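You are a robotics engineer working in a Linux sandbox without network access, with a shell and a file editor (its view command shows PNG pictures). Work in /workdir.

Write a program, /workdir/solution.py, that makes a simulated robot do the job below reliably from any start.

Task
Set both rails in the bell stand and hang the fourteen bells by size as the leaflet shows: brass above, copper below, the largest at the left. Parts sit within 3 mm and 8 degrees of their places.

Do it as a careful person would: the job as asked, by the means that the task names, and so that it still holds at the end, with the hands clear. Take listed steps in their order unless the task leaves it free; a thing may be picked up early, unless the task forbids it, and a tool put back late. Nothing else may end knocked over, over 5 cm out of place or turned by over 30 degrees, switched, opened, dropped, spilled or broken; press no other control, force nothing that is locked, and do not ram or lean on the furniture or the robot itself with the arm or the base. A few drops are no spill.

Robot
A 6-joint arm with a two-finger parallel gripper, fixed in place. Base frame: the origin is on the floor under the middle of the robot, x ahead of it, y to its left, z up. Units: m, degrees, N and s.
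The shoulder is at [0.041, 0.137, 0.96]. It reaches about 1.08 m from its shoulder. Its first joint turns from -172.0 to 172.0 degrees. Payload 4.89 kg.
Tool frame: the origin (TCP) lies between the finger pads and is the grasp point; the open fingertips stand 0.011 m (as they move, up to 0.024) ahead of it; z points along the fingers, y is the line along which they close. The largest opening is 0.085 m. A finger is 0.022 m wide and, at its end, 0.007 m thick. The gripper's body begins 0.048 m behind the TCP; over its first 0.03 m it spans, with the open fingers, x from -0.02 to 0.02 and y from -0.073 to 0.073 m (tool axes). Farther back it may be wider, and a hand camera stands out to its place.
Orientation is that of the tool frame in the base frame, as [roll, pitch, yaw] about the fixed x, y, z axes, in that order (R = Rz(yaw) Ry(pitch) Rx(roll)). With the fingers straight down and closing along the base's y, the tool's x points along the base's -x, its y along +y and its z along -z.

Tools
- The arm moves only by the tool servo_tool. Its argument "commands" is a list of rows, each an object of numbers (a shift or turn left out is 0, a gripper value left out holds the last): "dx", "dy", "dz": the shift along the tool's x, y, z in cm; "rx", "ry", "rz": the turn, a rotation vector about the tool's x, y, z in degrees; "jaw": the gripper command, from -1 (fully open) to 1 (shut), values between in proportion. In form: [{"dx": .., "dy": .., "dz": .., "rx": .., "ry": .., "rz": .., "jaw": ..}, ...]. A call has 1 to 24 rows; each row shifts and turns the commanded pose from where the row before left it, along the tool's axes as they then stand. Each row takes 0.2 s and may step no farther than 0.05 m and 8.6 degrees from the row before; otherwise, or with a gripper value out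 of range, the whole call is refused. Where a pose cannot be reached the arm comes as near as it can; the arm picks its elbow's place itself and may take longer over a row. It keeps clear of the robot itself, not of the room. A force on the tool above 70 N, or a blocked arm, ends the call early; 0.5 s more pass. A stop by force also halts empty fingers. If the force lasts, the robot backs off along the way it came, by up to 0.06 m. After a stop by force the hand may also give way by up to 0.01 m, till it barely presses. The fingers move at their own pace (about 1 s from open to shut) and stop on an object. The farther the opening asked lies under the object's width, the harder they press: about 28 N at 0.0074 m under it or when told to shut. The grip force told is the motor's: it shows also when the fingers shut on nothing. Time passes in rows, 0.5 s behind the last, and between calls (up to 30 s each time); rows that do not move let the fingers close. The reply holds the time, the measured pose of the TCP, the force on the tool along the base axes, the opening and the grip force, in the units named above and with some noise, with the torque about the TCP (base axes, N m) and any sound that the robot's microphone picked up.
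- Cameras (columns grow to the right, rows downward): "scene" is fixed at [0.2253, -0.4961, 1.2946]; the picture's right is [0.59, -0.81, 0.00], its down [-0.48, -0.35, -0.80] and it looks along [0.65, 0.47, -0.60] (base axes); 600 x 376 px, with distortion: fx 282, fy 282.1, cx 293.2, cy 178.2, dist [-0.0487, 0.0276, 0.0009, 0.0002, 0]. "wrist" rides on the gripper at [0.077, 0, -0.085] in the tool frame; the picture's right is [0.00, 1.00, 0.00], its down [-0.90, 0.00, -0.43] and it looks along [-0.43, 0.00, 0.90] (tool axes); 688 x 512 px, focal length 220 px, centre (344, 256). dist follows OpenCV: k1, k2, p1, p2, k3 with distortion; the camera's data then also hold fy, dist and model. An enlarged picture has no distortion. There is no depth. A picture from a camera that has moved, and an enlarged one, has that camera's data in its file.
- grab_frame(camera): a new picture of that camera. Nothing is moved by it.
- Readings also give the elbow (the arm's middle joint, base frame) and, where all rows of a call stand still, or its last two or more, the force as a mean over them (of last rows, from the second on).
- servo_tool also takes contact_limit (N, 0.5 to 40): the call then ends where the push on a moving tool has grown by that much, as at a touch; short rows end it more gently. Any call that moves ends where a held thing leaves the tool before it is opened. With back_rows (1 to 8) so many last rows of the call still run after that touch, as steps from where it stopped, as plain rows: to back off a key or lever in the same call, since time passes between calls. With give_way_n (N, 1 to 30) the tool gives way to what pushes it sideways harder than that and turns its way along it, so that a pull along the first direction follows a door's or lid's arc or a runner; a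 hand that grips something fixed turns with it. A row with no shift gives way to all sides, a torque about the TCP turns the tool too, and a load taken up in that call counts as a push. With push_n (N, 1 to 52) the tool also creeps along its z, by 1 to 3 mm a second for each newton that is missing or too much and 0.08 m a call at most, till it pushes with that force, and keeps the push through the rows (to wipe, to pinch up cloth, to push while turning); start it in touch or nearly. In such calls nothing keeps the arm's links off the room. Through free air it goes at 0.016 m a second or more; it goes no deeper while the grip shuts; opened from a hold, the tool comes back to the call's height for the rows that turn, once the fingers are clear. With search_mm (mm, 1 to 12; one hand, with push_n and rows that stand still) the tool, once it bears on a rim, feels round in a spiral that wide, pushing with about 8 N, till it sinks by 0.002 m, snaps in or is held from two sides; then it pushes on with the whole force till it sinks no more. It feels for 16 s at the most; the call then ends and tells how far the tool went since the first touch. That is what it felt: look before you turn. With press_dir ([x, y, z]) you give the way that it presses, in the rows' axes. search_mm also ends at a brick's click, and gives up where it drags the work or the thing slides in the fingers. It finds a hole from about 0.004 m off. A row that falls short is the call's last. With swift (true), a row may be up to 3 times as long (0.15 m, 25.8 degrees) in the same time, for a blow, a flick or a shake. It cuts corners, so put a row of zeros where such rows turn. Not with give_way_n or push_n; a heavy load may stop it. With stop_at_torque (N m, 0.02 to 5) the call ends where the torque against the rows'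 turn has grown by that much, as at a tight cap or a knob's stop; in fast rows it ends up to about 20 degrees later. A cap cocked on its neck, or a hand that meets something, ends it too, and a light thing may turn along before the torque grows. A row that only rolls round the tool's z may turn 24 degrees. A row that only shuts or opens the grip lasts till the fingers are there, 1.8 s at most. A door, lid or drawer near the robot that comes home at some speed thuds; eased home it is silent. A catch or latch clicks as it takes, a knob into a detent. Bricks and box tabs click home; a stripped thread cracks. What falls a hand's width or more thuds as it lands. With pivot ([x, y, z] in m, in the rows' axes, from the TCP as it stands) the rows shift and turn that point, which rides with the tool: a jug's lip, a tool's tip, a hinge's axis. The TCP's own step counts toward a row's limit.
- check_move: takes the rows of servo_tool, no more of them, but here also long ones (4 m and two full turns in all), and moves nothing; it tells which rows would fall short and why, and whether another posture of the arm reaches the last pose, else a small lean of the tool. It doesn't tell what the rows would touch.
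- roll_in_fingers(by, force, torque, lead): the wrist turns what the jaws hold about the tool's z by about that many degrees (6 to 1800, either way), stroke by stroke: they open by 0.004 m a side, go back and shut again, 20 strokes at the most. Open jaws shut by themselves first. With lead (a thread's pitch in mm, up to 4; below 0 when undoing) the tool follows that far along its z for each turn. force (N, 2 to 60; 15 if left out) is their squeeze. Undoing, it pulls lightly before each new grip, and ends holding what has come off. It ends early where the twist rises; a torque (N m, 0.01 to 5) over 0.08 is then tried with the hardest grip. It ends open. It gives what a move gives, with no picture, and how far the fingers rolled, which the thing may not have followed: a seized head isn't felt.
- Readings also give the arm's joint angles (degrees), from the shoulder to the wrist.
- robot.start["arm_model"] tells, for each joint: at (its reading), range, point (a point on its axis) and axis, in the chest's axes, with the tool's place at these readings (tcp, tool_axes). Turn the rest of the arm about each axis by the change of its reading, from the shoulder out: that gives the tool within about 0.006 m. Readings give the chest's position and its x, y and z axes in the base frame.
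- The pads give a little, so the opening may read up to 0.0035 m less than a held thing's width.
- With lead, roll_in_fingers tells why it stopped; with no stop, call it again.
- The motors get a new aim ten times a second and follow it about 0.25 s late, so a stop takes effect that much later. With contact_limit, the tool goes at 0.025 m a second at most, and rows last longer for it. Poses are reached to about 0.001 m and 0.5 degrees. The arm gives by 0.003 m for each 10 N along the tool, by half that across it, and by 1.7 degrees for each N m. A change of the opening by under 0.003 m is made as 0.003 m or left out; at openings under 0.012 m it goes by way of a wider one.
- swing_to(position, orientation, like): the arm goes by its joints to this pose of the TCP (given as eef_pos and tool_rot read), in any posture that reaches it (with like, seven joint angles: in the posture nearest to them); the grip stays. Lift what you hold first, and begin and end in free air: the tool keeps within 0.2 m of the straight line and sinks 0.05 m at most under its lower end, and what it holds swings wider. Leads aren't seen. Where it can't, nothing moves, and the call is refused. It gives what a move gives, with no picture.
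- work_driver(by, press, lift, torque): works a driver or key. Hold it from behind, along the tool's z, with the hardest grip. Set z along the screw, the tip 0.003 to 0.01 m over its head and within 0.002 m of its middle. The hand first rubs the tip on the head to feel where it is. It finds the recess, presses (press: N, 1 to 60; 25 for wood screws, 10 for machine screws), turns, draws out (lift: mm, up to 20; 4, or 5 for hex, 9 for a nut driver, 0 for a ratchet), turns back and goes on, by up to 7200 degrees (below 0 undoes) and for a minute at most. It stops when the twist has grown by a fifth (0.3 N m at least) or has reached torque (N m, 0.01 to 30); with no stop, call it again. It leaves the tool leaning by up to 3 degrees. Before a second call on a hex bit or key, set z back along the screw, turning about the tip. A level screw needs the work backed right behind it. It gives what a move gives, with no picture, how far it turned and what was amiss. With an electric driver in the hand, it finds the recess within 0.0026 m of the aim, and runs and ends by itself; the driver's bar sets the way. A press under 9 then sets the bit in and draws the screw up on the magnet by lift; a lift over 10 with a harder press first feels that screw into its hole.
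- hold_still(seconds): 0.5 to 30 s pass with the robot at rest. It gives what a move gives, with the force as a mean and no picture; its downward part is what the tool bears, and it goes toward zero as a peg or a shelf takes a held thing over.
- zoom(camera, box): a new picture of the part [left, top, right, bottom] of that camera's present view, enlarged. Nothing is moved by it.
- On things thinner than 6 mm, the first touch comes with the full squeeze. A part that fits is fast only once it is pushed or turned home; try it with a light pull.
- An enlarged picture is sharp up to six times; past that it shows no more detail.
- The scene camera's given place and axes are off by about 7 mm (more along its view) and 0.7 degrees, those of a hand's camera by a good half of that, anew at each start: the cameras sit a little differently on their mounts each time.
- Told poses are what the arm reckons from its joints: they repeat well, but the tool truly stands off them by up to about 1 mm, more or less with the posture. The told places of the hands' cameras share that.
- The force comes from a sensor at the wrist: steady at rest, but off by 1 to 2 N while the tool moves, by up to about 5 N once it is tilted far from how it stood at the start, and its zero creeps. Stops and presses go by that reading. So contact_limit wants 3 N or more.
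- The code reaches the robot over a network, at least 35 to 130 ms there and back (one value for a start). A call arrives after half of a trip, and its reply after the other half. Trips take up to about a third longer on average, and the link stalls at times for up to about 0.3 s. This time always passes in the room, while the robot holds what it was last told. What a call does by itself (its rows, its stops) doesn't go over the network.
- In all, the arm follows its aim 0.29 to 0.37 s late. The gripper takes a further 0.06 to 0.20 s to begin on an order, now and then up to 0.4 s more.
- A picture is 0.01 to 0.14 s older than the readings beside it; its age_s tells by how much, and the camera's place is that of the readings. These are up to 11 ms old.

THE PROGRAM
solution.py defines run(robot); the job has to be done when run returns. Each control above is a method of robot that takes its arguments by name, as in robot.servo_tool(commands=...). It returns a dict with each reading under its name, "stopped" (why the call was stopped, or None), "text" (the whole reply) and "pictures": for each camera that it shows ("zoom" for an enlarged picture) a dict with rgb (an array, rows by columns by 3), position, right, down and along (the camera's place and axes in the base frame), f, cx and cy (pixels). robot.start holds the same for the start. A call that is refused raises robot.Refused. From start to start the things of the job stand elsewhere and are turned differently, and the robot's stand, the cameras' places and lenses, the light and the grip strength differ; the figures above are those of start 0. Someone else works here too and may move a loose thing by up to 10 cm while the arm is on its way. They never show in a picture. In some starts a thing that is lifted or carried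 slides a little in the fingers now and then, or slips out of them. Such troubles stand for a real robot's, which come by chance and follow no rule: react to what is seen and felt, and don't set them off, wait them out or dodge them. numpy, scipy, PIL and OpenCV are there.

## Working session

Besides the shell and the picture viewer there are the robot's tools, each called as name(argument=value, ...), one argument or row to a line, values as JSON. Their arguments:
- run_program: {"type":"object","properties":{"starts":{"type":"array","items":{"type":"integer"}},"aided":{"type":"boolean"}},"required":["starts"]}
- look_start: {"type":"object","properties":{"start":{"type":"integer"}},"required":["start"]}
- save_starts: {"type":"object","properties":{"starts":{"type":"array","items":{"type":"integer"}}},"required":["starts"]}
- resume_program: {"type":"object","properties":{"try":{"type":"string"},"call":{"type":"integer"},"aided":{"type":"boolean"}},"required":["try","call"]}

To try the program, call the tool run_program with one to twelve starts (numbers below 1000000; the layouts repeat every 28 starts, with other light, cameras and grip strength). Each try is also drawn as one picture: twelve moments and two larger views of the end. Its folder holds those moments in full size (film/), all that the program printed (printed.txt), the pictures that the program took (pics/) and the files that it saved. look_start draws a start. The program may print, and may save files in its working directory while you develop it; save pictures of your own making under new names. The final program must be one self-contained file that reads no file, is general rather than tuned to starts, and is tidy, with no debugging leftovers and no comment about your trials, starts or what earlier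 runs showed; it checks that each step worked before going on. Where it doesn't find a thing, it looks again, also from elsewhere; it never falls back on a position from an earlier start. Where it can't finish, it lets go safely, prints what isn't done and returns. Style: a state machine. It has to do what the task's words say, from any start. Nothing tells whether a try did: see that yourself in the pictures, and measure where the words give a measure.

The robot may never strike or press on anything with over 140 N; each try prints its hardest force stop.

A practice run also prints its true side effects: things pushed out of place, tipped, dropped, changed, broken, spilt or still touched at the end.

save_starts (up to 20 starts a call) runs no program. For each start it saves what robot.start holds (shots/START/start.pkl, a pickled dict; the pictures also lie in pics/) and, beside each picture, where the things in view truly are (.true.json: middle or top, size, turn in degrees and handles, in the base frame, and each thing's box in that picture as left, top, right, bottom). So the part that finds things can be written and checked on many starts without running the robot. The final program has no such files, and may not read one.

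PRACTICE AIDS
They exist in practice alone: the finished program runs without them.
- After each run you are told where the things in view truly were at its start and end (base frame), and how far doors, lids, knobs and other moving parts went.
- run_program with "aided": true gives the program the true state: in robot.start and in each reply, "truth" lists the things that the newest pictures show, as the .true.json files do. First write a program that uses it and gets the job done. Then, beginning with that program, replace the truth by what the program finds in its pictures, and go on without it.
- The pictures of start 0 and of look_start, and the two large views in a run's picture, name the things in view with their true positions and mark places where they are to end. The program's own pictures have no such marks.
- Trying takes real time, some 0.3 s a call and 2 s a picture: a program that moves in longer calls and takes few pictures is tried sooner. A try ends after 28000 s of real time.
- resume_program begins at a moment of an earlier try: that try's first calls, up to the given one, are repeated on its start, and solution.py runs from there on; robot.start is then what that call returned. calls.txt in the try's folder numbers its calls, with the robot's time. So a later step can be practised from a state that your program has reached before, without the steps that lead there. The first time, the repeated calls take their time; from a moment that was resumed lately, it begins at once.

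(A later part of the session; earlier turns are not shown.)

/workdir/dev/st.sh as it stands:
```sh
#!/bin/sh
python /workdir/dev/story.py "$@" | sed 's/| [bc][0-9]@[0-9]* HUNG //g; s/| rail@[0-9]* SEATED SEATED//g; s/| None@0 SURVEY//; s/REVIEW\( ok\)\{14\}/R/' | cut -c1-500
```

run_program(
  starts=[1003,1012,1013,1014,1015,1016,1017,1018,1019,1020,1021,1022],
)

```text
start 1003: the program ran to its end; ended at 966 s after 541 calls; force stops 0; side effects: none; picture: runs/027_start1003/film.png
truly, at the start (base frame, m): bell stand middle [0.885, 0.083, 0.845], turned -89.0 degrees; hook rail middle [0.657, 0.094, 0.769], turned -89.0 degrees; hook rail middle [0.74, 0.04, 0.767], turned -85.0 degrees; brass cone bell middle [0.739, 0.507, 0.779], turned 98.0 degrees; brass cone bell middle [0.69, 0.397, 0.778], turned -90.0 degrees; brass cone bell middle [0.973, 0.499, 0.77], turned -116.0 degrees; brass cone bell middle [0.746, 0.391, 0.774], turned 6.0 degrees; brass cone bell middle [0.83, 0.442, 0.772], turned -90.0 degrees; brass cone bell middle [0.885, 0.387, 0.77], turned -90.0 degrees; brass cone bell middle [0.669, 0.521, 0.768], turned -129.0 degrees; copper cow bell middle [0.885, -0.317, 0.779], turned -90.0 degrees; copper cow bell middle [0.69, -0.217, 0.777], turned -90.0 degrees; copper cow bell middle [0.8, -0.209, 0.775], turned -22.0 degrees; copper cow bell middle [0.83, -0.262, 0.773], turned -90.0 degrees; copper cow bell middle [0.885, -0.207, 0.771], turned -90.0 degrees; copper cow bell middle [0.709, -0.282, 0.769], turned 154.0 degrees
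truly, at the end (base frame, m): bell stand middle [0.885, 0.083, 0.845], turned -89.0 degrees; hook rail middle [0.852, 0.083, 0.836], turned -89.0 degrees; hook rail middle [0.917, 0.084, 0.936], turned -89.0 degrees; brass cone bell middle [0.908, 0.251, 0.902], turned 90.0 degrees; brass cone bell middle [0.909, 0.196, 0.904], turned -92.0 degrees; brass cone bell middle [0.977, 0.597, 0.77], turned -118.0 degrees; brass cone bell middle [0.909, 0.083, 0.908], turned -94.0 degrees; brass cone bell middle [0.911, 0.028, 0.91], turned -89.0 degrees; brass cone bell middle [0.912, -0.028, 0.912], turned -89.0 degrees; brass cone bell middle [0.913, -0.084, 0.914], turned 91.0 degrees; copper cow bell middle [0.843, 0.251, 0.803], turned -90.0 degrees; copper cow bell middle [0.844, 0.195, 0.805], turned -90.0 degrees; copper cow bell middle [0.844, 0.139, 0.807], turned 91.0 degrees; copper cow bell middle [0.845, 0.083, 0.809], turned -90.0 degrees; copper cow bell middle [0.846, 0.027, 0.811], turned -90.0 degrees; copper cow bell middle [0.847, -0.029, 0.812], turned 90.0 degrees
a rail has slipped out of the fingers
PICK: there is no way to grasp brass bell 3
PICK: there is no way to grasp brass bell 3
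copper bell 3 has slipped out of the fingers
copper bell 5 has slipped out of the fingers
copper bell 7 has slipped out of the fingers
copper bell 7 is stuck
PICK: there is no way to grasp brass bell 3
PICK: there is no way to grasp brass bell 3
PICK: there is no way to grasp brass bell 3
PICK: there is no way to grasp brass bell 3
PICK: there is no way to grasp brass bell 3
Not done: brass bell 3

start 1012: the program ran to its end; ended at 658 s after 360 calls; force stops 0; side effects: none; picture: runs/027_start1012/film.png
truly, at the start (base frame, m): bell stand middle [0.948, -0.018, 0.845], turned -86.0 degrees; hook rail middle [0.703, -0.02, 0.769], turned -89.0 degrees; hook rail middle [0.763, -0.019, 0.769], turned -89.0 degrees; brass cone bell middle [0.811, 0.404, 0.779], turned -178.0 degrees; brass cone bell middle [0.753, 0.291, 0.778], turned -88.0 degrees; brass cone bell middle [0.957, 0.402, 0.776], turned -114.0 degrees; brass cone bell middle [0.839, 0.28, 0.774], turned -88.0 degrees; brass cone bell middle [0.891, 0.342, 0.772], turned -88.0 degrees; brass cone bell middle [0.919, 0.288, 0.77], turned 113.0 degrees; brass cone bell middle [0.729, 0.367, 0.768], turned 129.0 degrees; copper cow bell middle [0.938, -0.417, 0.779], turned -90.0 degrees; copper cow bell middle [0.775, -0.321, 0.777], turned 167.0 degrees; copper cow bell middle [0.851, -0.302, 0.775], turned -142.0 degrees; copper cow bell middle [0.887, -0.373, 0.773], turned 127.0 degrees; copper cow bell middle [0.958, -0.345, 0.771], turned 158.0 degrees; copper cow bell middle [0.743, -0.409, 0.769], turned -90.0 degrees
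truly, at the end (base frame, m): bell stand middle [0.948, -0.018, 0.845], turned -86.0 degrees; hook rail middle [0.915, -0.019, 0.836], turned -86.0 degrees; hook rail middle [0.98, -0.015, 0.936], turned -86.0 degrees; brass cone bell middle [0.962, 0.152, 0.902], turned 93.0 degrees; brass cone bell middle [0.965, 0.096, 0.904], turned -87.0 degrees; brass cone bell middle [0.969, 0.041, 0.906], turned -86.0 degrees; brass cone bell middle [0.972, -0.015, 0.908], turned -86.0 degrees; brass cone bell middle [0.976, -0.071, 0.91], turned -85.0 degrees; brass cone bell middle [0.98, -0.127, 0.912], turned 94.0 degrees; brass cone bell middle [0.984, -0.183, 0.913], turned -86.0 degrees; copper cow bell middle [0.897, 0.147, 0.803], turned -87.0 degrees; copper cow bell middle [0.901, 0.092, 0.805], turned 96.0 degrees; copper cow bell middle [0.904, 0.036, 0.807], turned -85.0 degrees; copper cow bell middle [0.908, -0.02, 0.809], turned 97.0 degrees; copper cow bell middle [0.912, -0.076, 0.811], turned 94.0 degrees; copper cow bell middle [0.915, -0.132, 0.813], turned 91.0 degrees
Both rails are set and all fourteen bells hang.

start 1013: the program ran to its end; ended at 750 s after 409 calls; force stops 0; side effects: none; picture: runs/027_start1013/film.png
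truly, at the start (base frame, m): bell stand middle [0.935, -0.01, 0.845], turned -90.0 degrees; hook rail middle [0.716, -0.019, 0.769], turned -87.0 degrees; hook rail middle [0.776, -0.016, 0.769], turned -87.0 degrees; brass cone bell middle [0.825, 0.402, 0.779], turned -90.0 degrees; brass cone bell middle [0.74, 0.297, 0.778], turned -90.0 degrees; brass cone bell middle [0.938, 0.415, 0.776], turned 33.0 degrees; brass cone bell middle [0.825, 0.282, 0.774], turned -90.0 degrees; brass cone bell middle [0.88, 0.342, 0.772], turned -90.0 degrees; brass cone bell middle [0.935, 0.287, 0.77], turned -90.0 degrees; brass cone bell middle [0.74, 0.387, 0.768], turned -90.0 degrees; copper cow bell middle [0.926, -0.41, 0.779], turned -73.0 degrees; copper cow bell middle [0.712, -0.345, 0.777], turned -83.0 degrees; copper cow bell middle [0.772, -0.309, 0.775], turned -26.0 degrees; copper cow bell middle [0.856, -0.372, 0.773], turned -83.0 degrees; copper cow bell middle [0.926, -0.309, 0.771], turned 173.0 degrees; copper cow bell middle [0.743, -0.418, 0.769], turned -87.0 degrees
truly, at the end (base frame, m): bell stand middle [0.935, -0.01, 0.845], turned -90.0 degrees; hook rail middle [0.902, -0.01, 0.836], turned -90.0 degrees; hook rail middle [0.967, -0.009, 0.936], turned -90.0 degrees; brass cone bell middle [0.96, 0.159, 0.902], turned -89.0 degrees; brass cone bell middle [0.96, 0.103, 0.904], turned -90.0 degrees; brass cone bell middle [0.96, 0.047, 0.906], turned -89.0 degrees; brass cone bell middle [0.96, -0.009, 0.908], turned -91.0 degrees; brass cone bell middle [0.959, -0.065, 0.91], turned -90.0 degrees; brass cone bell middle [0.96, -0.121, 0.912], turned -90.0 degrees; brass cone bell middle [0.961, -0.177, 0.914], turned 90.0 degrees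; copper cow bell middle [0.896, 0.158, 0.803], turned -89.0 degrees; copper cow bell middle [0.894, 0.103, 0.805], turned 90.0 degrees; copper cow bell middle [0.895, 0.047, 0.807], turned -91.0 degrees; copper cow bell middle [0.894, -0.01, 0.809], turned -90.0 degrees; copper cow bell middle [0.895, -0.066, 0.811], turned -90.0 degrees; copper cow bell middle [0.895, -0.122, 0.813], turned -90.0 degrees
brass bell 3 has slipped out of the fingers
brass bell 3 has slipped out of the fingers
Both rails are set and all fourteen bells hang.

start 1014: the program ran to its end; ended at 713 s after 389 calls; force stops 0; side effects: none; picture: runs/027_start1014/film.png
truly, at the start (base frame, m): bell stand middle [0.885, 0.04, 0.845], turned -90.0 degrees; hook rail middle [0.636, 0.007, 0.76], turned -94.0 degrees; hook rail middle [0.727, 0.04, 0.769], turned -90.0 degrees; brass cone bell middle [0.789, 0.463, 0.779], turned 164.0 degrees; brass cone bell middle [0.705, 0.37, 0.778], turned -42.0 degrees; brass cone bell middle [0.962, 0.422, 0.77], turned -169.0 degrees; brass cone bell middle [0.775, 0.332, 0.774], turned -90.0 degrees; brass cone bell middle [0.83, 0.392, 0.772], turned -90.0 degrees; brass cone bell middle [0.885, 0.337, 0.77], turned -90.0 degrees; brass cone bell middle [0.666, 0.446, 0.768], turned -180.0 degrees; copper cow bell middle [0.885, -0.367, 0.779], turned -90.0 degrees; copper cow bell middle [0.675, -0.281, 0.777], turned 149.0 degrees; copper cow bell middle [0.751, -0.267, 0.775], turned -40.0 degrees; copper cow bell middle [0.83, -0.312, 0.773], turned -90.0 degrees; copper cow bell middle [0.908, -0.283, 0.771], turned -10.0 degrees; copper cow bell middle [0.666, -0.35, 0.769], turned 44.0 degrees
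truly, at the end (base frame, m): bell stand middle [0.885, 0.04, 0.845], turned -90.0 degrees; hook rail middle [0.917, 0.04, 0.936], turned -90.0 degrees; hook rail middle [0.852, 0.04, 0.836], turned -90.0 degrees; brass cone bell middle [0.91, 0.208, 0.902], turned 91.0 degrees; brass cone bell middle [0.91, 0.152, 0.904], turned 89.0 degrees; brass cone bell middle [0.909, 0.096, 0.906], turned 91.0 degrees; brass cone bell middle [0.91, 0.041, 0.908], turned 90.0 degrees; brass cone bell middle [0.91, -0.016, 0.91], turned -89.0 degrees; brass cone bell middle [0.91, -0.072, 0.912], turned -90.0 degrees; brass cone bell middle [0.91, -0.128, 0.913], turned 90.0 degrees; copper cow bell middle [0.845, 0.208, 0.803], turned -90.0 degrees; copper cow bell middle [0.845, 0.153, 0.805], turned 92.0 degrees; copper cow bell middle [0.844, 0.097, 0.807], turned -89.0 degrees; copper cow bell middle [0.845, 0.041, 0.809], turned -89.0 degrees; copper cow bell middle [0.844, -0.016, 0.811], turned -90.0 degrees; copper cow bell middle [0.845, -0.072, 0.812], turned 89.0 degrees
Both rails are set and all fourteen bells hang.

start 1015: the program ran to its end; ended at 900 s after 482 calls; force stops 0; side effects: none; picture: runs/027_start1015/film.png
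truly, at the start (base frame, m): bell stand middle [0.737, 0.051, 0.845], turned -89.0 degrees; hook rail middle [0.519, 0.03, 0.769], turned -94.0 degrees; hook rail middle [0.579, 0.026, 0.769], turned -94.0 degrees; brass cone bell middle [0.642, 0.441, 0.779], turned -49.0 degrees; brass cone bell middle [0.549, 0.325, 0.778], turned 55.0 degrees; brass cone bell middle [0.821, 0.446, 0.77], turned 179.0 degrees; brass cone bell middle [0.631, 0.35, 0.774], turned -120.0 degrees; brass cone bell middle [0.71, 0.393, 0.772], turned -3.0 degrees; brass cone bell middle [0.734, 0.347, 0.77], turned -89.0 degrees; brass cone bell middle [0.537, 0.443, 0.768], turned -89.0 degrees; copper cow bell middle [0.735, -0.367, 0.779], turned -90.0 degrees; copper cow bell middle [0.54, -0.267, 0.777], turned -90.0 degrees; copper cow bell middle [0.606, -0.256, 0.775], turned 95.0 degrees; copper cow bell middle [0.68, -0.312, 0.773], turned -90.0 degrees; copper cow bell middle [0.735, -0.257, 0.771], turned -90.0 degrees; copper cow bell middle [0.54, -0.357, 0.769], turned -90.0 degrees
truly, at the end (base frame, m): bell stand middle [0.737, 0.051, 0.845], turned -89.0 degrees; hook rail middle [0.704, 0.051, 0.836], turned -89.0 degrees; hook rail middle [0.769, 0.052, 0.936], turned -89.0 degrees; brass cone bell middle [0.76, 0.22, 0.902], turned -90.0 degrees; brass cone bell middle [0.761, 0.164, 0.904], turned -90.0 degrees; brass cone bell middle [0.761, 0.108, 0.906], turned 91.0 degrees; brass cone bell middle [0.762, 0.052, 0.908], turned 90.0 degrees; brass cone bell middle [0.763, -0.004, 0.91], turned 92.0 degrees; brass cone bell middle [0.763, -0.06, 0.912], turned -91.0 degrees; brass cone bell middle [0.764, -0.116, 0.913], turned -89.0 degrees; copper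 cow bell middle [0.695, 0.219, 0.803], turned -90.0 degrees; copper cow bell middle [0.695, 0.163, 0.805], turned 89.0 degrees; copper cow bell middle [0.697, 0.107, 0.807], turned 91.0 degrees; copper cow bell middle [0.697, 0.051, 0.809], turned -88.0 degrees; copper cow bell middle [0.697, -0.006, 0.811], turned -89.0 degrees; copper cow bell middle [0.698, -0.061, 0.813], turned -89.0 degrees
brass bell 2 has slipped out of the fingers
brass bell 7 has slipped out of the fingers
copper bell 6 has slipped out of the fingers
copper bell 6 has slipped out of the fingers
Both rails are set and all fourteen bells hang.

start 1016: the program ran to its end; ended at 741 s after 394 calls; force stops 0; side effects: none; picture: runs/027_start1016/film.png
truly, at the start (base frame, m): bell stand middle [0.835, -0.006, 0.845], turned -95.0 degrees; hook rail middle [0.592, -0.001, 0.769], turned -90.0 degrees; hook rail middle [0.652, 0.0, 0.769], turned -90.0 degrees; brass cone bell middle [0.725, 0.402, 0.779], turned -90.0 degrees; brass cone bell middle [0.66, 0.291, 0.778], turned 37.0 degrees; brass cone bell middle [0.813, 0.41, 0.776], turned 13.0 degrees; brass cone bell middle [0.725, 0.282, 0.774], turned -90.0 degrees; brass cone bell middle [0.78, 0.342, 0.772], turned -90.0 degrees; brass cone bell middle [0.835, 0.287, 0.77], turned -90.0 degrees; brass cone bell middle [0.64, 0.387, 0.768], turned -90.0 degrees; copper cow bell middle [0.808, -0.41, 0.779], turned -88.0 degrees; copper cow bell middle [0.61, -0.316, 0.777], turned -88.0 degrees; copper cow bell middle [0.73, -0.279, 0.775], turned 174.0 degrees; copper cow bell middle [0.751, -0.356, 0.773], turned -88.0 degrees; copper cow bell middle [0.82, -0.325, 0.771], turned -153.0 degrees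; copper cow bell middle [0.613, -0.406, 0.769], turned -88.0 degrees
truly, at the end (base frame, m): bell stand middle [0.835, -0.006, 0.845], turned -95.0 degrees; hook rail middle [0.802, -0.002, 0.836], turned -95.0 degrees; hook rail middle [0.867, -0.009, 0.936], turned -95.0 degrees; brass cone bell middle [0.874, 0.159, 0.902], turned -95.0 degrees; brass cone bell middle [0.87, 0.103, 0.904], turned -95.0 degrees; brass cone bell middle [0.865, 0.047, 0.906], turned -95.0 degrees; brass cone bell middle [0.86, -0.008, 0.908], turned -95.0 degrees; brass cone bell middle [0.855, -0.064, 0.91], turned -96.0 degrees; brass cone bell middle [0.849, -0.12, 0.912], turned -95.0 degrees; brass cone bell middle [0.845, -0.176, 0.913], turned -95.0 degrees; copper cow bell middle [0.812, 0.165, 0.803], turned -94.0 degrees; copper cow bell middle [0.805, 0.11, 0.805], turned 85.0 degrees; copper cow bell middle [0.8, 0.054, 0.807], turned 89.0 degrees; copper cow bell middle [0.794, -0.002, 0.809], turned -95.0 degrees; copper cow bell middle [0.789, -0.058, 0.811], turned -96.0 degrees; copper cow bell middle [0.784, -0.113, 0.812], turned 85.0 degrees
copper bell 5 has slipped out of the fingers
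Both rails are set and all fourteen bells hang.

start 1017: the program ran to its end; ended at 655 s after 351 calls; force stops 0; side effects: none; picture: runs/027_start1017/film.png
truly, at the start (base frame, m): bell stand middle [0.788, -0.053, 0.845], turned -92.0 degrees; hook rail middle [0.567, -0.057, 0.769], turned -88.0 degrees; hook rail middle [0.627, -0.055, 0.769], turned -88.0 degrees; brass cone bell middle [0.659, 0.362, 0.779], turned 80.0 degrees; brass cone bell middle [0.59, 0.247, 0.778], turned -90.0 degrees; brass cone bell middle [0.791, 0.313, 0.776], turned -64.0 degrees; brass cone bell middle [0.681, 0.24, 0.774], turned -4.0 degrees; brass cone bell middle [0.73, 0.292, 0.772], turned -90.0 degrees; brass cone bell middle [0.785, 0.237, 0.77], turned -90.0 degrees; brass cone bell middle [0.526, 0.315, 0.762], turned 151.0 degrees; copper cow bell middle [0.725, -0.484, 0.779], turned 164.0 degrees; copper cow bell middle [0.567, -0.369, 0.777], turned -93.0 degrees; copper cow bell middle [0.63, -0.36, 0.775], turned 50.0 degrees; copper cow bell middle [0.702, -0.408, 0.773], turned -5.0 degrees; copper cow bell middle [0.732, -0.344, 0.771], turned 68.0 degrees; copper cow bell middle [0.597, -0.45, 0.769], turned -28.0 degrees
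truly, at the end (base frame, m): bell stand middle [0.788, -0.053, 0.845], turned -92.0 degrees; hook rail middle [0.756, -0.051, 0.836], turned -92.0 degrees; hook rail middle [0.821, -0.055, 0.936], turned -92.0 degrees; brass cone bell middle [0.819, 0.113, 0.902], turned -91.0 degrees; brass cone bell middle [0.817, 0.058, 0.904], turned -92.0 degrees; brass cone bell middle [0.815, 0.001, 0.906], turned -92.0 degrees; brass cone bell middle [0.813, -0.054, 0.908], turned -92.0 degrees; brass cone bell middle [0.811, -0.11, 0.91], turned -92.0 degrees; brass cone bell middle [0.809, -0.166, 0.912], turned -92.0 degrees; brass cone bell middle [0.808, -0.222, 0.914], turned -92.0 degrees; copper cow bell middle [0.754, 0.116, 0.803], turned 87.0 degrees; copper cow bell middle [0.751, 0.06, 0.805], turned 88.0 degrees; copper cow bell middle [0.75, 0.005, 0.807], turned 89.0 degrees; copper cow bell middle [0.748, -0.051, 0.809], turned -91.0 degrees; copper cow bell middle [0.746, -0.107, 0.811], turned 87.0 degrees; copper cow bell middle [0.744, -0.163, 0.812], turned -92.0 degrees
Both rails are set and all fourteen bells hang.

start 1018: the program ran to its end; ended at 636 s after 354 calls; force stops 0; side effects: none; picture: runs/027_start1018/film.png
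truly, at the start (base frame, m): bell stand middle [0.845, -0.002, 0.845], turned -92.0 degrees; hook rail middle [0.618, -0.018, 0.769], turned -88.0 degrees; hook rail middle [0.678, -0.016, 0.769], turned -88.0 degrees; brass cone bell middle [0.72, 0.388, 0.779], turned 175.0 degrees; brass cone bell middle [0.64, 0.321, 0.778], turned -94.0 degrees; brass cone bell middle [0.851, 0.404, 0.776], turned -163.0 degrees; brass cone bell middle [0.72, 0.318, 0.774], turned 56.0 degrees; brass cone bell middle [0.783, 0.356, 0.772], turned -94.0 degrees; brass cone bell middle [0.797, 0.298, 0.77], turned 159.0 degrees; brass cone bell middle [0.661, 0.392, 0.768], turned -138.0 degrees; copper cow bell middle [0.835, -0.417, 0.779], turned -90.0 degrees; copper cow bell middle [0.622, -0.323, 0.777], turned 35.0 degrees; copper cow bell middle [0.725, -0.302, 0.775], turned -90.0 degrees; copper cow bell middle [0.78, -0.362, 0.773], turned -90.0 degrees; copper cow bell middle [0.835, -0.307, 0.771], turned -90.0 degrees; copper cow bell middle [0.64, -0.407, 0.769], turned -90.0 degrees
truly, at the end (base frame, m): bell stand middle [0.845, -0.002, 0.845], turned -92.0 degrees; hook rail middle [0.813, 0.0, 0.836], turned -92.0 degrees; hook rail middle [0.878, -0.003, 0.936], turned -92.0 degrees; brass cone bell middle [0.877, 0.166, 0.902], turned -91.0 degrees; brass cone bell middle [0.874, 0.11, 0.904], turned 88.0 degrees; brass cone bell middle [0.872, 0.054, 0.906], turned 88.0 degrees; brass cone bell middle [0.87, -0.002, 0.908], turned -93.0 degrees; brass cone bell middle [0.867, -0.058, 0.91], turned -91.0 degrees; brass cone bell middle [0.866, -0.114, 0.912], turned -92.0 degrees; brass cone bell middle [0.864, -0.17, 0.913], turned 88.0 degrees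; copper cow bell middle [0.813, 0.167, 0.803], turned -92.0 degrees; copper cow bell middle [0.81, 0.112, 0.805], turned 88.0 degrees; copper cow bell middle [0.807, 0.056, 0.807], turned -92.0 degrees; copper cow bell middle [0.805, 0.0, 0.809], turned -91.0 degrees; copper cow bell middle [0.803, -0.056, 0.811], turned -94.0 degrees; copper cow bell middle [0.8, -0.112, 0.812], turned 88.0 degrees
Both rails are set and all fourteen bells hang.

start 1019: the program ran to its end; ended at 937 s after 522 calls; force stops 0; side effects: none; picture: runs/027_start1019/film.png
truly, at the start (base frame, m): bell stand middle [0.785, 0.037, 0.845], turned -92.0 degrees; hook rail middle [0.566, 0.047, 0.769], turned -92.0 degrees; hook rail middle [0.626, 0.045, 0.769], turned -92.0 degrees; brass cone bell middle [0.68, 0.472, 0.779], turned 84.0 degrees; brass cone bell middle [0.584, 0.355, 0.778], turned -87.0 degrees; brass cone bell middle [0.875, 0.415, 0.77], turned -98.0 degrees; brass cone bell middle [0.654, 0.331, 0.774], turned -84.0 degrees; brass cone bell middle [0.721, 0.407, 0.772], turned -87.0 degrees; brass cone bell middle [0.766, 0.354, 0.77], turned 57.0 degrees; brass cone bell middle [0.561, 0.438, 0.768], turned -19.0 degrees; copper cow bell middle [0.774, -0.365, 0.779], turned -88.0 degrees; copper cow bell middle [0.575, -0.272, 0.777], turned -88.0 degrees; copper cow bell middle [0.634, -0.28, 0.775], turned 58.0 degrees; copper cow bell middle [0.717, -0.312, 0.773], turned -88.0 degrees; copper cow bell middle [0.755, -0.237, 0.771], turned 9.0 degrees; copper cow bell middle [0.612, -0.36, 0.769], turned 58.0 degrees
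truly, at the end (base frame, m): bell stand middle [0.785, 0.037, 0.845], turned -92.0 degrees; hook rail middle [0.752, 0.039, 0.836], turned -92.0 degrees; hook rail middle [0.817, 0.035, 0.936], turned -92.0 degrees; brass cone bell middle [0.816, 0.203, 0.902], turned -91.0 degrees; brass cone bell middle [0.814, 0.147, 0.904], turned -93.0 degrees; brass cone bell middle [0.812, 0.091, 0.906], turned 87.0 degrees; brass cone bell middle [0.81, 0.035, 0.908], turned -94.0 degrees; brass cone bell middle [0.807, -0.021, 0.91], turned 88.0 degrees; brass cone bell middle [0.805, -0.077, 0.912], turned 88.0 degrees; brass cone bell middle [0.804, -0.133, 0.914], turned -92.0 degrees; copper cow bell middle [0.752, 0.206, 0.803], turned -93.0 degrees; copper cow bell middle [0.75, 0.151, 0.805], turned -91.0 degrees; copper cow bell middle [0.747, 0.095, 0.807], turned 89.0 degrees; copper cow bell middle [0.744, 0.04, 0.809], turned -91.0 degrees; copper cow bell middle [0.742, -0.017, 0.811], turned -92.0 degrees; copper cow bell middle [0.74, -0.073, 0.813], turned 86.0 degrees
brass bell 2 has slipped out of the fingers
brass bell 3 has slipped out of the fingers
brass bell 3 has slipped out of the fingers
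brass bell 5 has slipped out of the fingers
Both rails are set and all fourteen bells hang.

start 1020: the program ran to its end; ended at 651 s after 349 calls; force stops 0; side effects: none; picture: runs/027_start1020/film.png
truly, at the start (base frame, m): bell stand middle [0.898, -0.002, 0.845], turned -93.0 degrees; hook rail middle [0.666, -0.013, 0.769], turned -88.0 degrees; hook rail middle [0.726, -0.011, 0.769], turned -88.0 degrees; brass cone bell middle [0.784, 0.404, 0.779], turned -90.0 degrees; brass cone bell middle [0.717, 0.28, 0.778], turned -1.0 degrees; brass cone bell middle [0.895, 0.4, 0.776], turned -90.0 degrees; brass cone bell middle [0.809, 0.283, 0.774], turned -153.0 degrees; brass cone bell middle [0.84, 0.344, 0.772], turned -90.0 degrees; brass cone bell middle [0.87, 0.265, 0.77], turned -151.0 degrees; brass cone bell middle [0.668, 0.401, 0.768], turned 141.0 degrees; copper cow bell middle [0.854, -0.424, 0.779], turned 39.0 degrees; copper cow bell middle [0.691, -0.292, 0.777], turned -106.0 degrees; copper cow bell middle [0.746, -0.33, 0.775], turned -111.0 degrees; copper cow bell middle [0.83, -0.362, 0.773], turned -90.0 degrees; copper cow bell middle [0.856, -0.281, 0.771], turned -169.0 degrees; copper cow bell middle [0.688, -0.417, 0.769], turned 145.0 degrees
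truly, at the end (base frame, m): bell stand middle [0.898, -0.002, 0.845], turned -93.0 degrees; hook rail middle [0.865, -0.001, 0.836], turned -93.0 degrees; hook rail middle [0.93, -0.003, 0.936], turned -93.0 degrees; brass cone bell middle [0.93, 0.165, 0.902], turned -92.0 degrees; brass cone bell middle [0.928, 0.109, 0.904], turned 88.0 degrees; brass cone bell middle [0.924, 0.052, 0.906], turned -96.0 degrees; brass cone bell middle [0.923, -0.003, 0.908], turned -93.0 degrees; brass cone bell middle [0.92, -0.059, 0.91], turned -93.0 degrees; brass cone bell middle [0.917, -0.115, 0.912], turned -91.0 degrees; brass cone bell middle [0.916, -0.171, 0.914], turned -92.0 degrees; copper cow bell middle [0.865, 0.167, 0.803], turned 86.0 degrees; copper cow bell middle [0.863, 0.111, 0.805], turned -94.0 degrees; copper cow bell middle [0.86, 0.055, 0.807], turned -95.0 degrees; copper cow bell middle [0.858, -0.001, 0.809], turned -93.0 degrees; copper cow bell middle [0.856, -0.056, 0.811], turned -92.0 degrees; copper cow bell middle [0.853, -0.112, 0.813], turned 87.0 degrees
Both rails are set and all fourteen bells hang.

start 1021: the program ran to its end; ended at 664 s after 366 calls; force stops 0; side effects: none; picture: runs/027_start1021/film.png
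truly, at the start (base frame, m): bell stand middle [0.748, 0.03, 0.845], turned -90.0 degrees; hook rail middle [0.518, 0.041, 0.769], turned -89.0 degrees; hook rail middle [0.578, 0.042, 0.769], turned -89.0 degrees; brass cone bell middle [0.625, 0.437, 0.779], turned -175.0 degrees; brass cone bell middle [0.541, 0.365, 0.778], turned -94.0 degrees; brass cone bell middle [0.755, 0.422, 0.776], turned 128.0 degrees; brass cone bell middle [0.625, 0.344, 0.774], turned -94.0 degrees; brass cone bell middle [0.68, 0.371, 0.772], turned -21.0 degrees; brass cone bell middle [0.735, 0.342, 0.77], turned -94.0 degrees; brass cone bell middle [0.541, 0.462, 0.768], turned -69.0 degrees; copper cow bell middle [0.739, -0.367, 0.779], turned -87.0 degrees; copper cow bell middle [0.552, -0.295, 0.777], turned -6.0 degrees; copper cow bell middle [0.61, -0.285, 0.775], turned 174.0 degrees; copper cow bell middle [0.681, -0.315, 0.773], turned -87.0 degrees; copper cow bell middle [0.707, -0.25, 0.771], turned 41.0 degrees; copper cow bell middle [0.544, -0.368, 0.769], turned -87.0 degrees
truly, at the end (base frame, m): bell stand middle [0.748, 0.03, 0.845], turned -90.0 degrees; hook rail middle [0.715, 0.03, 0.836], turned -90.0 degrees; hook rail middle [0.78, 0.031, 0.936], turned -90.0 degrees; brass cone bell middle [0.773, 0.199, 0.902], turned 89.0 degrees; brass cone bell middle [0.774, 0.143, 0.904], turned 90.0 degrees; brass cone bell middle [0.773, 0.087, 0.906], turned 89.0 degrees; brass cone bell middle [0.773, 0.031, 0.908], turned 88.0 degrees; brass cone bell middle [0.773, -0.025, 0.91], turned 90.0 degrees; brass cone bell middle [0.772, -0.081, 0.912], turned 90.0 degrees; brass cone bell middle [0.773, -0.137, 0.914], turned -90.0 degrees; copper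 cow bell middle [0.71, 0.198, 0.803], turned 90.0 degrees; copper cow bell middle [0.708, 0.142, 0.805], turned 91.0 degrees; copper cow bell middle [0.708, 0.086, 0.807], turned 88.0 degrees; copper cow bell middle [0.708, 0.03, 0.809], turned -90.0 degrees; copper cow bell middle [0.707, -0.025, 0.811], turned -90.0 degrees; copper cow bell middle [0.707, -0.082, 0.812], turned 91.0 degrees
Both rails are set and all fourteen bells hang.

start 1022: the program ran to its end; ended at 708 s after 401 calls; force stops 0; side effects: none; picture: runs/027_start1022/film.png
truly, at the start (base frame, m): bell stand middle [0.735, -0.06, 0.845], turned -90.0 degrees; hook rail middle [0.5, -0.051, 0.769], turned -93.0 degrees; hook rail middle [0.56, -0.054, 0.769], turned -93.0 degrees; brass cone bell middle [0.633, 0.358, 0.779], turned -93.0 degrees; brass cone bell middle [0.541, 0.259, 0.778], turned -93.0 degrees; brass cone bell middle [0.742, 0.347, 0.776], turned -93.0 degrees; brass cone bell middle [0.602, 0.244, 0.774], turned 89.0 degrees; brass cone bell middle [0.655, 0.296, 0.772], turned -167.0 degrees; brass cone bell middle [0.717, 0.236, 0.77], turned 40.0 degrees; brass cone bell middle [0.54, 0.336, 0.768], turned 92.0 degrees; copper cow bell middle [0.718, -0.488, 0.779], turned 139.0 degrees; copper cow bell middle [0.586, -0.4, 0.777], turned -164.0 degrees; copper cow bell middle [0.642, -0.358, 0.775], turned -92.0 degrees; copper cow bell middle [0.695, -0.42, 0.773], turned -92.0 degrees; copper cow bell middle [0.752, -0.367, 0.771], turned -92.0 degrees; copper cow bell middle [0.554, -0.46, 0.769], turned -92.0 degrees
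truly, at the end (base frame, m): bell stand middle [0.735, -0.06, 0.845], turned -90.0 degrees; hook rail middle [0.702, -0.059, 0.836], turned -90.0 degrees; hook rail middle [0.767, -0.06, 0.936], turned -90.0 degrees; brass cone bell middle [0.759, 0.108, 0.902], turned 93.0 degrees; brass cone bell middle [0.759, 0.052, 0.904], turned 89.0 degrees; brass cone bell middle [0.759, -0.004, 0.906], turned -92.0 degrees; brass cone bell middle [0.759, -0.06, 0.908], turned 89.0 degrees; brass cone bell middle [0.76, -0.116, 0.91], turned -89.0 degrees; brass cone bell middle [0.759, -0.172, 0.912], turned 88.0 degrees; brass cone bell middle [0.76, -0.228, 0.914], turned -90.0 degrees; copper cow bell middle [0.694, 0.108, 0.803], turned 90.0 degrees; copper cow bell middle [0.694, 0.053, 0.805], turned 90.0 degrees; copper cow bell middle [0.695, -0.003, 0.807], turned -90.0 degrees; copper cow bell middle [0.694, -0.059, 0.809], turned -90.0 degrees; copper cow bell middle [0.695, -0.115, 0.811], turned -90.0 degrees; copper cow bell middle [0.694, -0.172, 0.813], turned -91.0 degrees
brass bell 3 has slipped out of the fingers
copper bell 6 has slipped out of the fingers
Both rails are set and all fourteen bells hang.
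```

```bash
cd /workdir && dev/st.sh 027_start1003 | cut -c1-200 | head -60; grep -n "brass bell 3" runs/027_start1003/log.txt | grep -v polish | head -30 | cut -c1-150
```

```text
027_start1003  | rail@38 P c LEFT ?47 (-135,-22,22) P nr c S ok SEATED | b3@128 P ?135 (92,514,48u) P stuck ?141 (92,514,49u) P stuck | c3@258 P c LEFT ?267 (-162,-189,13) aside HUNG | c5@335 P c LEFT
36:    found brass bell 3 (0.9740 0.4990 0.7856 | -1 -0 153) 
119:PICK brass bell 3 call 128 t 245.3 real 419 cpu 53
120:    confirm 131 brass bell 3 sup 0.78 [0.7 -0.4 0.2 | -0.8 0.5 1.7] 
122:SEARCH brass bell 3 call 135 t 260.4 real 432 cpu 55
126:    searched brass bell 3 (0.9772 0.5965 0.7864 | -0 1 153)
127:PICK brass bell 3 call 141 t 266.8 real 439 cpu 56
128:    STUCK PICK there is no way to grasp brass bell 3
129:SEARCH brass bell 3 call 141 t 266.8 real 442 cpu 58
131:    searched brass bell 3 (0.9767 0.5962 0.7869 | -1 1 151)
132:PICK brass bell 3 call 147 t 275.4 real 450 cpu 59
133:    STUCK PICK there is no way to grasp brass bell 3
372:SEARCH brass bell 3 call 482 t 860.1 real 1051 cpu 97
374:    searched brass bell 3 (0.9772 0.5963 0.7860 | -1 1 152)
375:PICK brass bell 3 call 488 t 869.6 real 1058 cpu 98
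376:    STUCK PICK there is no way to grasp brass bell 3
377:SEARCH brass bell 3 call 488 t 869.6 real 1061 cpu 100
382:    searched brass bell 3 (0.9772 0.5962 0.7866 | 0 -0 -27)
383:PICK brass bell 3 call 500 t 898.4 real 1097 cpu 118
384:    STUCK PICK there is no way to grasp brass bell 3
385:SEARCH brass bell 3 call 500 t 898.4 real 1100 cpu 120
387:    searched brass bell 3 (0.9771 0.5963 0.7864 | -1 1 152)
388:PICK brass bell 3 call 506 t 908.3 real 1108 cpu 121
389:    STUCK PICK there is no way to grasp brass bell 3
390:SEARCH brass bell 3 call 506 t 908.3 real 1110 cpu 123
392:    searched brass bell 3 (0.9770 0.5963 0.7866 | -1 1 153)
393:PICK brass bell 3 call 512 t 916.1 real 1117 cpu 124
394:    STUCK PICK there is no way to grasp brass bell 3
395:SEARCH brass bell 3 call 512 t 916.1 real 1119 cpu 126
400:    searched brass bell 3 (0.9773 0.5963 0.7868 | 0 -0 -27)
401:PICK brass bell 3 call 524 t 933.5 real 1137 cpu 130
```

```bash
cd /workdir && cat src/50_planning.py
```

```text
# ------------------------------------------------------------------ planning

AMPLE = 30 * MM     # gaps are not measured beyond this
LET_GO = 5.5 * MM   # how far the fingers open to let a part go


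class Stuck(Exception):
    """A step cannot be carried out."""


class Hand:
    """The room that the hand takes at some opening, with what it holds."""

    def __init__(self, opening, part=None, in_hand=None):
        boxes = hand_boxes(opening)
        groups, points = [(np.eye(4), boxes)], [box_corners(boxes)]
        if part:
            groups.append((in_hand, np.array([[part.skin.min(0), part.skin.max(0)]])))
            points.append(apply(in_hand, part.skin[::3]))
        self.boxes, self.points, self.loaded = Boxes(*groups), np.concatenate(points), part is not None
        self.low, self.high = self.points.min(0) - AMPLE, self.points.max(0) + AMPLE

    def gap(self, points):
        """The least gap to points that are given in the tool frame."""
        for axis in range(3):
            points = points[(points[:, axis] > self.low[axis]) & (points[:, axis] < self.high[axis])]
        return self.boxes.gap(points).min(initial=AMPLE)


empty_hand = lru_cache(maxsize=500)(Hand)


class Room:
    """The free space between the table and the parts at their poses."""

    LINK_RADIUS, JOINT_RADIUS = 58 * MM, 82 * MM

    def __init__(self, linkage, poses):
        self.linkage, self.table = linkage, poses[STAND][2, 3]
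        self.brink = poses[STAND][0, 3] - 0.21      # nothing is carried nearer to the table's edge than this
        top = box((-330, 800), (-900, 900), (-700, 0))
        self.boxes = Boxes((poses[STAND], top[None]), *[(pose, part.solids) for part, pose in poses.items()])
        self.points = np.concatenate([apply(pose, part.skin) for part, pose in poses.items()])

    def gap(self, tool, hand):
        """The least gap round hand and arm; there is none where the arm does not reach."""
        joints = self.linkage.joints(tool)
        links = along_lines(np.stack([joints[:4], joints[1:5]], 1), 30 * MM)[0]
        return min(hand.gap(apply(inverse(tool), self.points)),
                   self.boxes.gap(apply(tool, hand.points)).min(),
                   self.boxes.gap(links).min() - self.LINK_RADIUS,
                   self.boxes.gap(joints[1:5]).min() - self.JOINT_RADIUS,
                   AMPLE if self.linkage.allows(tool, joints) else 0)

    def doubt(self, bell, pose):
        """How much support a bell's pose forfeits by not resting on anything."""
        return 0.04 * max(abs(self.boxes.gap(apply(pose, bell.body)).min()) / MM - 1.2, 0)

    def free(self, way, hand, margin, stride=12 * MM):
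        return all(self.gap(pose, hand) > margin
                   for start, end in zip(way, way[1:]) for pose in between(start, end, stride, 5))

    def way_up(self, tool, hand, height):
        """Poses that lead from the tool's up to a height.

        They go straight up, or back out from under something first, or slant away from the robot's shoulder.
        """
        margin = min(self.gap(tool, hand) - 1.5 * MM, 6 * MM)
        retreats = [(back * way, 0) for back in (0.03, 0.06, 0.1, 0.15) for way in (-tool[:3, 2], -EX)]
        for retreat, slant in [(0, 0), *retreats, (0, 0.05)]:
            out = shifted(tool, retreat)
            top = shifted(out, (slant, 0, max(height - out[2, 3], 0)))
            if self.gap(top, hand) > 10 * MM and self.free([tool, out, top], hand, margin):
                return [tool, out, top]
        return None

    def route(self, start, goal, hand):
        """A low, free way between two poses, without the first; None if there is none."""
        if self.gap(goal, hand) <= 0:
            return None
        margin = min(12 * MM, self.gap(start, hand) - 1.5 * MM, self.gap(goal, hand) - 1.5 * MM)
        if (margin > 8 * MM or within(start, goal, 60, 20)) and self.free([start, goal], hand, margin):
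            return [goal]
        lowest = max(start[2, 3], goal[2, 3])
        for height in lowest + np.array([0, 0.02, 0.04, 0.07, 0.1, 0.14, 0.19, 0.25]):
            up, down = self.way_up(start, hand, height), self.way_up(goal, hand, height)
            for detour in self.detours(up[-1], down[-1]) if up and down else ():
                if hand.loaded and any(pose[0, 3] < min(self.brink, start[0, 3], goal[0, 3]) for pose in detour):
                    continue
                if self.free([up[-1], *detour, down[-1]], hand, 10 * MM, 20 * MM):
                    way = up + detour + down[::-1]
                    return [pose for last, pose in zip(way, way[1:]) if not within(pose, last, 0.1, 0.1)]
        return None

    def detours(self, start, end):
        """Ways between two poses: straight, nearer to the robot, and with the wrist turning the long way."""
        roll, halfway = self.linkage.roll, (start[:3, 3] + end[:3, 3]) / 2
        heading = (roll(start) + roll(end)) / 2 - roll(frame(halfway, FINGERS_DOWN))
        middle = frame(halfway, tool_axes(heading, 20))
        yield []
        yield [middle]
        for back in (0, 0.04, 0.09, 0.15):
            x = min(start[0, 3], end[0, 3]) - back
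            first, second, third = (shifted(pose, (x - pose[0, 3]) * EX) for pose in (start, middle, end))
            yield [first, third]
            yield [first, second, third]


class Seat:
    """The place of a rail, in the two posts for one metal."""

    def __init__(self, metal):
        self.metal = metal
        self.name = f"the rail for the {metal} bells"

    def pose(self, poses):
        return poses[STAND] @ STAND.seat(self.metal)

    def way_in(self, poses):
        """The poses that lead the part from free air to its place."""
        return [shifted(self.pose(poses), lift * MM * EZ) for lift in (Stand.SLOT_DEPTH + 12, 0)]

    def front(self, before):
        """The point from which the part comes to a point before its place, both given from the stand."""
        return before - 50 * MM * EX

    def occupant(self, poses):
        """The rail that sits here, if any."""
        return next((rail for rail in RAILS if rail in poses and self.holds(poses[rail], poses)), None)

    def holds(self, pose, poses):
        ends = Rail.BAR * EY
        off = apply(pose, ends) - apply(self.pose(poses), ends)
        return np.linalg.norm(off, axis=1).max() < 3 * MM and within(pose, self.pose(poses), 2.5, 6)


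class Hook:
    """The place of a bell, on a hook of its rail."""

    HUNG = np.array([0.7, 0, -5.8]) * MM        # the middle of a resting ring from the hook's bend

    def __init__(self, bell):
        self.bell, self.name, self.seat = bell, bell.name, SEATS[bell.metal]

    def pose(self, poses):
        rail = self.seat.occupant(poses)
        if rail is None:
            raise Stuck(f"{self.seat.name} is not in its posts")
        return frame(apply(poses[rail], Rail.HOOKS[self.bell.rank, 1]), poses[STAND][:3, :3]) @ frame(self.HUNG)

    def way_in(self, poses):
        """The ring goes along the wire without touching it; the largest bell keeps away from the post."""
        tip = (Rail.HOOK[2] - Rail.HOOK[1] - self.HUNG) / MM - (0, 0, 0.5)
        aside = np.array([0, -2.2 if self.bell.rank == 0 else 0, 0])
        steps = [tip + aside + (-40, 0, 2), tip + aside + (-5, 0, 0), tip + aside + (0, 0, -1),
                 aside + (0, 0, 5), aside / 3 + (-0.3, 0, 0)]
        return [self.pose(poses) @ frame(step * MM) for step in steps]

    def front(self, before):
        return np.array([-0.17, before[1], self.bell.drop + 0.034])

    def holds(self, pose, poses, mm=2.0, degrees=5.0):
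        return within(facing(pose, self.pose(poses)), self.pose(poses), mm, degrees)


def facing(pose, other):
    """A bell's pose or the same turned half round, whichever is more like the other pose."""
    return pose if pose[:3, 0] @ other[:3, 0] > 0 else pose @ HALF_TURN


HALF_TURN = frame(axes=turn(EZ, 180))
SEATS = {metal: Seat(metal) for metal in METALS}
HOOKS = {bell: Hook(bell) for bell in BELLS}


class Planner:
    """Chooses how to take a part, and how to bring it to its place or, if it has none for now, to a tray."""

    DETOUR = 10     # the cost of having to set the part down and take it anew

    def __init__(self, linkage, poses, part, place):
        self.poses, self.part, self.place = poses, part, place
        self.room = Room(linkage, {other: pose for other, pose in poses.items() if other is not part})

    def way_to_place(self, in_hand, width, margin):
        """The tool poses that bring the part to its place; None if the hand doesn't get there."""
        if not self.place:
            return None
        way = [pose @ inverse(in_hand) for pose in self.place.way_in(self.poses)]
        if isinstance(self.part, Bell) and way[0][0, 0] > 0:
            way = [pose @ in_hand @ HALF_TURN @ inverse(in_hand) for pose in way]
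        hand = empty_hand(width + LET_GO)
        return way if all(self.room.gap(pose, hand) > margin for pose in way[::-1]) else None

    @cached_property
    def spots(self):
        """Points to set the part down on; roomy ones near its place come first."""
        raised = self.room.points[self.room.points[:, 2] > self.room.table + 11.5 * MM]
        goal = self.place.pose(self.poses) if self.place else self.poses[STAND]

        def space(spot):
            return np.hypot(*(raised - spot).T[:2]).min(initial=0.09)

        def cost(spot):
            far = max(np.hypot(*(spot - self.room.linkage.base)[:2]) - 0.76, 0)
            return far / 2 - space(spot) + np.linalg.norm(spot - goal[:3, 3]) / 10

        if isinstance(self.part, Rail):
            on_battens = np.array([(x, 0, 18) for x in (15, 40, 48, -10, -25)]) * MM
            spots = apply(self.poses[RAIL_TRAY], on_battens) if RAIL_TRAY in self.poses else []
            return [spot for spot in spots if space(spot) > 22 * MM]
        spots = [spot for tray, pose in self.poses.items() if tray in BELL_TRAYS or tray is RAIL_TRAY and self.place
                 for spot in apply(pose, tray.spots) if space(spot) > 0.8 * self.part.size + 5 * MM]
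        spots, chosen = np.array(sorted(spots, key=cost)), []
        while len(spots) and len(chosen) < 4:
            chosen.append(spots[0])
            spots = spots[np.linalg.norm(spots - spots[0], axis=1) > 0.09]
        return chosen

    def rests(self, in_hand, lay):
        """Attitudes to set the part down in, with their costs.

        A bell that is not tilted much rights itself; one that has to lie is laid with its ring toward the robot.
        """
        if isinstance(self.part, Rail):
            costs = {0: 0, 15: 2, -15: 2, 30: 3, -30: 3, -50: 5, 90: 10, 105: 11, 118: 12}
            return [(cost, self.poses[STAND][:3, :3] @ turn(EY, roll)) for roll, cost in costs.items()]
        yaws = range(-150, 181, 30)
        return ([(abs(tilt) / 8, turn(EZ, yaw) @ turn(in_hand[1, :3], tilt))
                 for tilt in (0, 12, -12, 24, -24) for yaw in yaws] +
                [(7 + abs(yaw) / 30, turn(EZ, 180 + yaw - bearing(lay[:, 2])) @ lay) for yaw in yaws])

    def rest(self, in_hand, opening, lay):
        """The cost and the tool pose of the best way to set the part down; lay is an attitude it may lie in."""
        options, hand = [], Hand(opening, self.part, in_hand)
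        for cost, axes in self.rests(in_hand, lay):
            tool = frame(-axes @ self.part.middle, axes) @ inverse(in_hand)
            if tool[2, 2] < -0.42:
                lowest = apply(tool, hand.points)[:, 2].min()
                options.append((cost + (1 - tool[1, 1]) / 4, shifted(tool, (0.5 * MM - lowest) * EZ)))
        for (cost, tool), spot in itertools.product(sorted(options, key=lambda option: option[0]), self.spots):
            tool = shifted(tool, spot)
            if self.room.gap(tool, empty_hand(opening)) > 0 and self.room.gap(shifted(tool, 0.02 * EZ), hand) > 6 * MM:
                return cost, tool
        return np.inf, None

    def grasps(self, failed):
        """The grasps that can be made, the best first. Tool poses like the failed ones count as worse."""
        pose = self.poses[self.part]

        def to_take(grasp):
            tool = pose @ grasp.pose
            gap = self.room.gap(tool, empty_hand(grasp.opening)) if tool[2, 2] < -0.2 else 0
            if gap < 0.5 * MM or not self.fits_round(grasp):
                return np.inf
            tight, slanted = max(4 - gap / MM, 0) / 2, 2 * (1 + tool[2, 2])
            return tight + slanted + 8 * sum(within(tool, other, 8, 25) for other in failed)

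        def to_bring(grasp):
            in_hand = inverse(grasp.pose)
            if grasp.final and self.way_to_place(in_hand, grasp.width, 1.5 * MM):
                return 0
            return self.DETOUR * grasp.final + self.rest(in_hand, grasp.width + LET_GO, pose[:3, :3])[0]

        stages = (to_take, to_bring)
        grasps = self.part.grasps + (self.part.pinches(pose[:3, :3]) if isinstance(self.part, Bell) else [])
        queue = sorted((grasp.cost + self.DETOUR * (not grasp.final), index, 0) for index, grasp in enumerate(grasps))
        while queue and queue[0][0] < np.inf:
            cost, index, stage = heapq.heappop(queue)
            if stage == len(stages):
                yield grasps[index]
            else:
                heapq.heappush(queue, (cost + stages[stage](grasps[index]), index, stage + 1))

    def fits_round(self, grasp):
        """Whether the hand, open and shut, meets the part only where it is meant to."""
        skin = apply(inverse(grasp.pose), self.part.skin)
        return (empty_hand(grasp.opening).gap(skin) > 1.5 * MM
                and empty_hand(grasp.width + 2.5 * MM).gap(skin) > 1 * MM)
```

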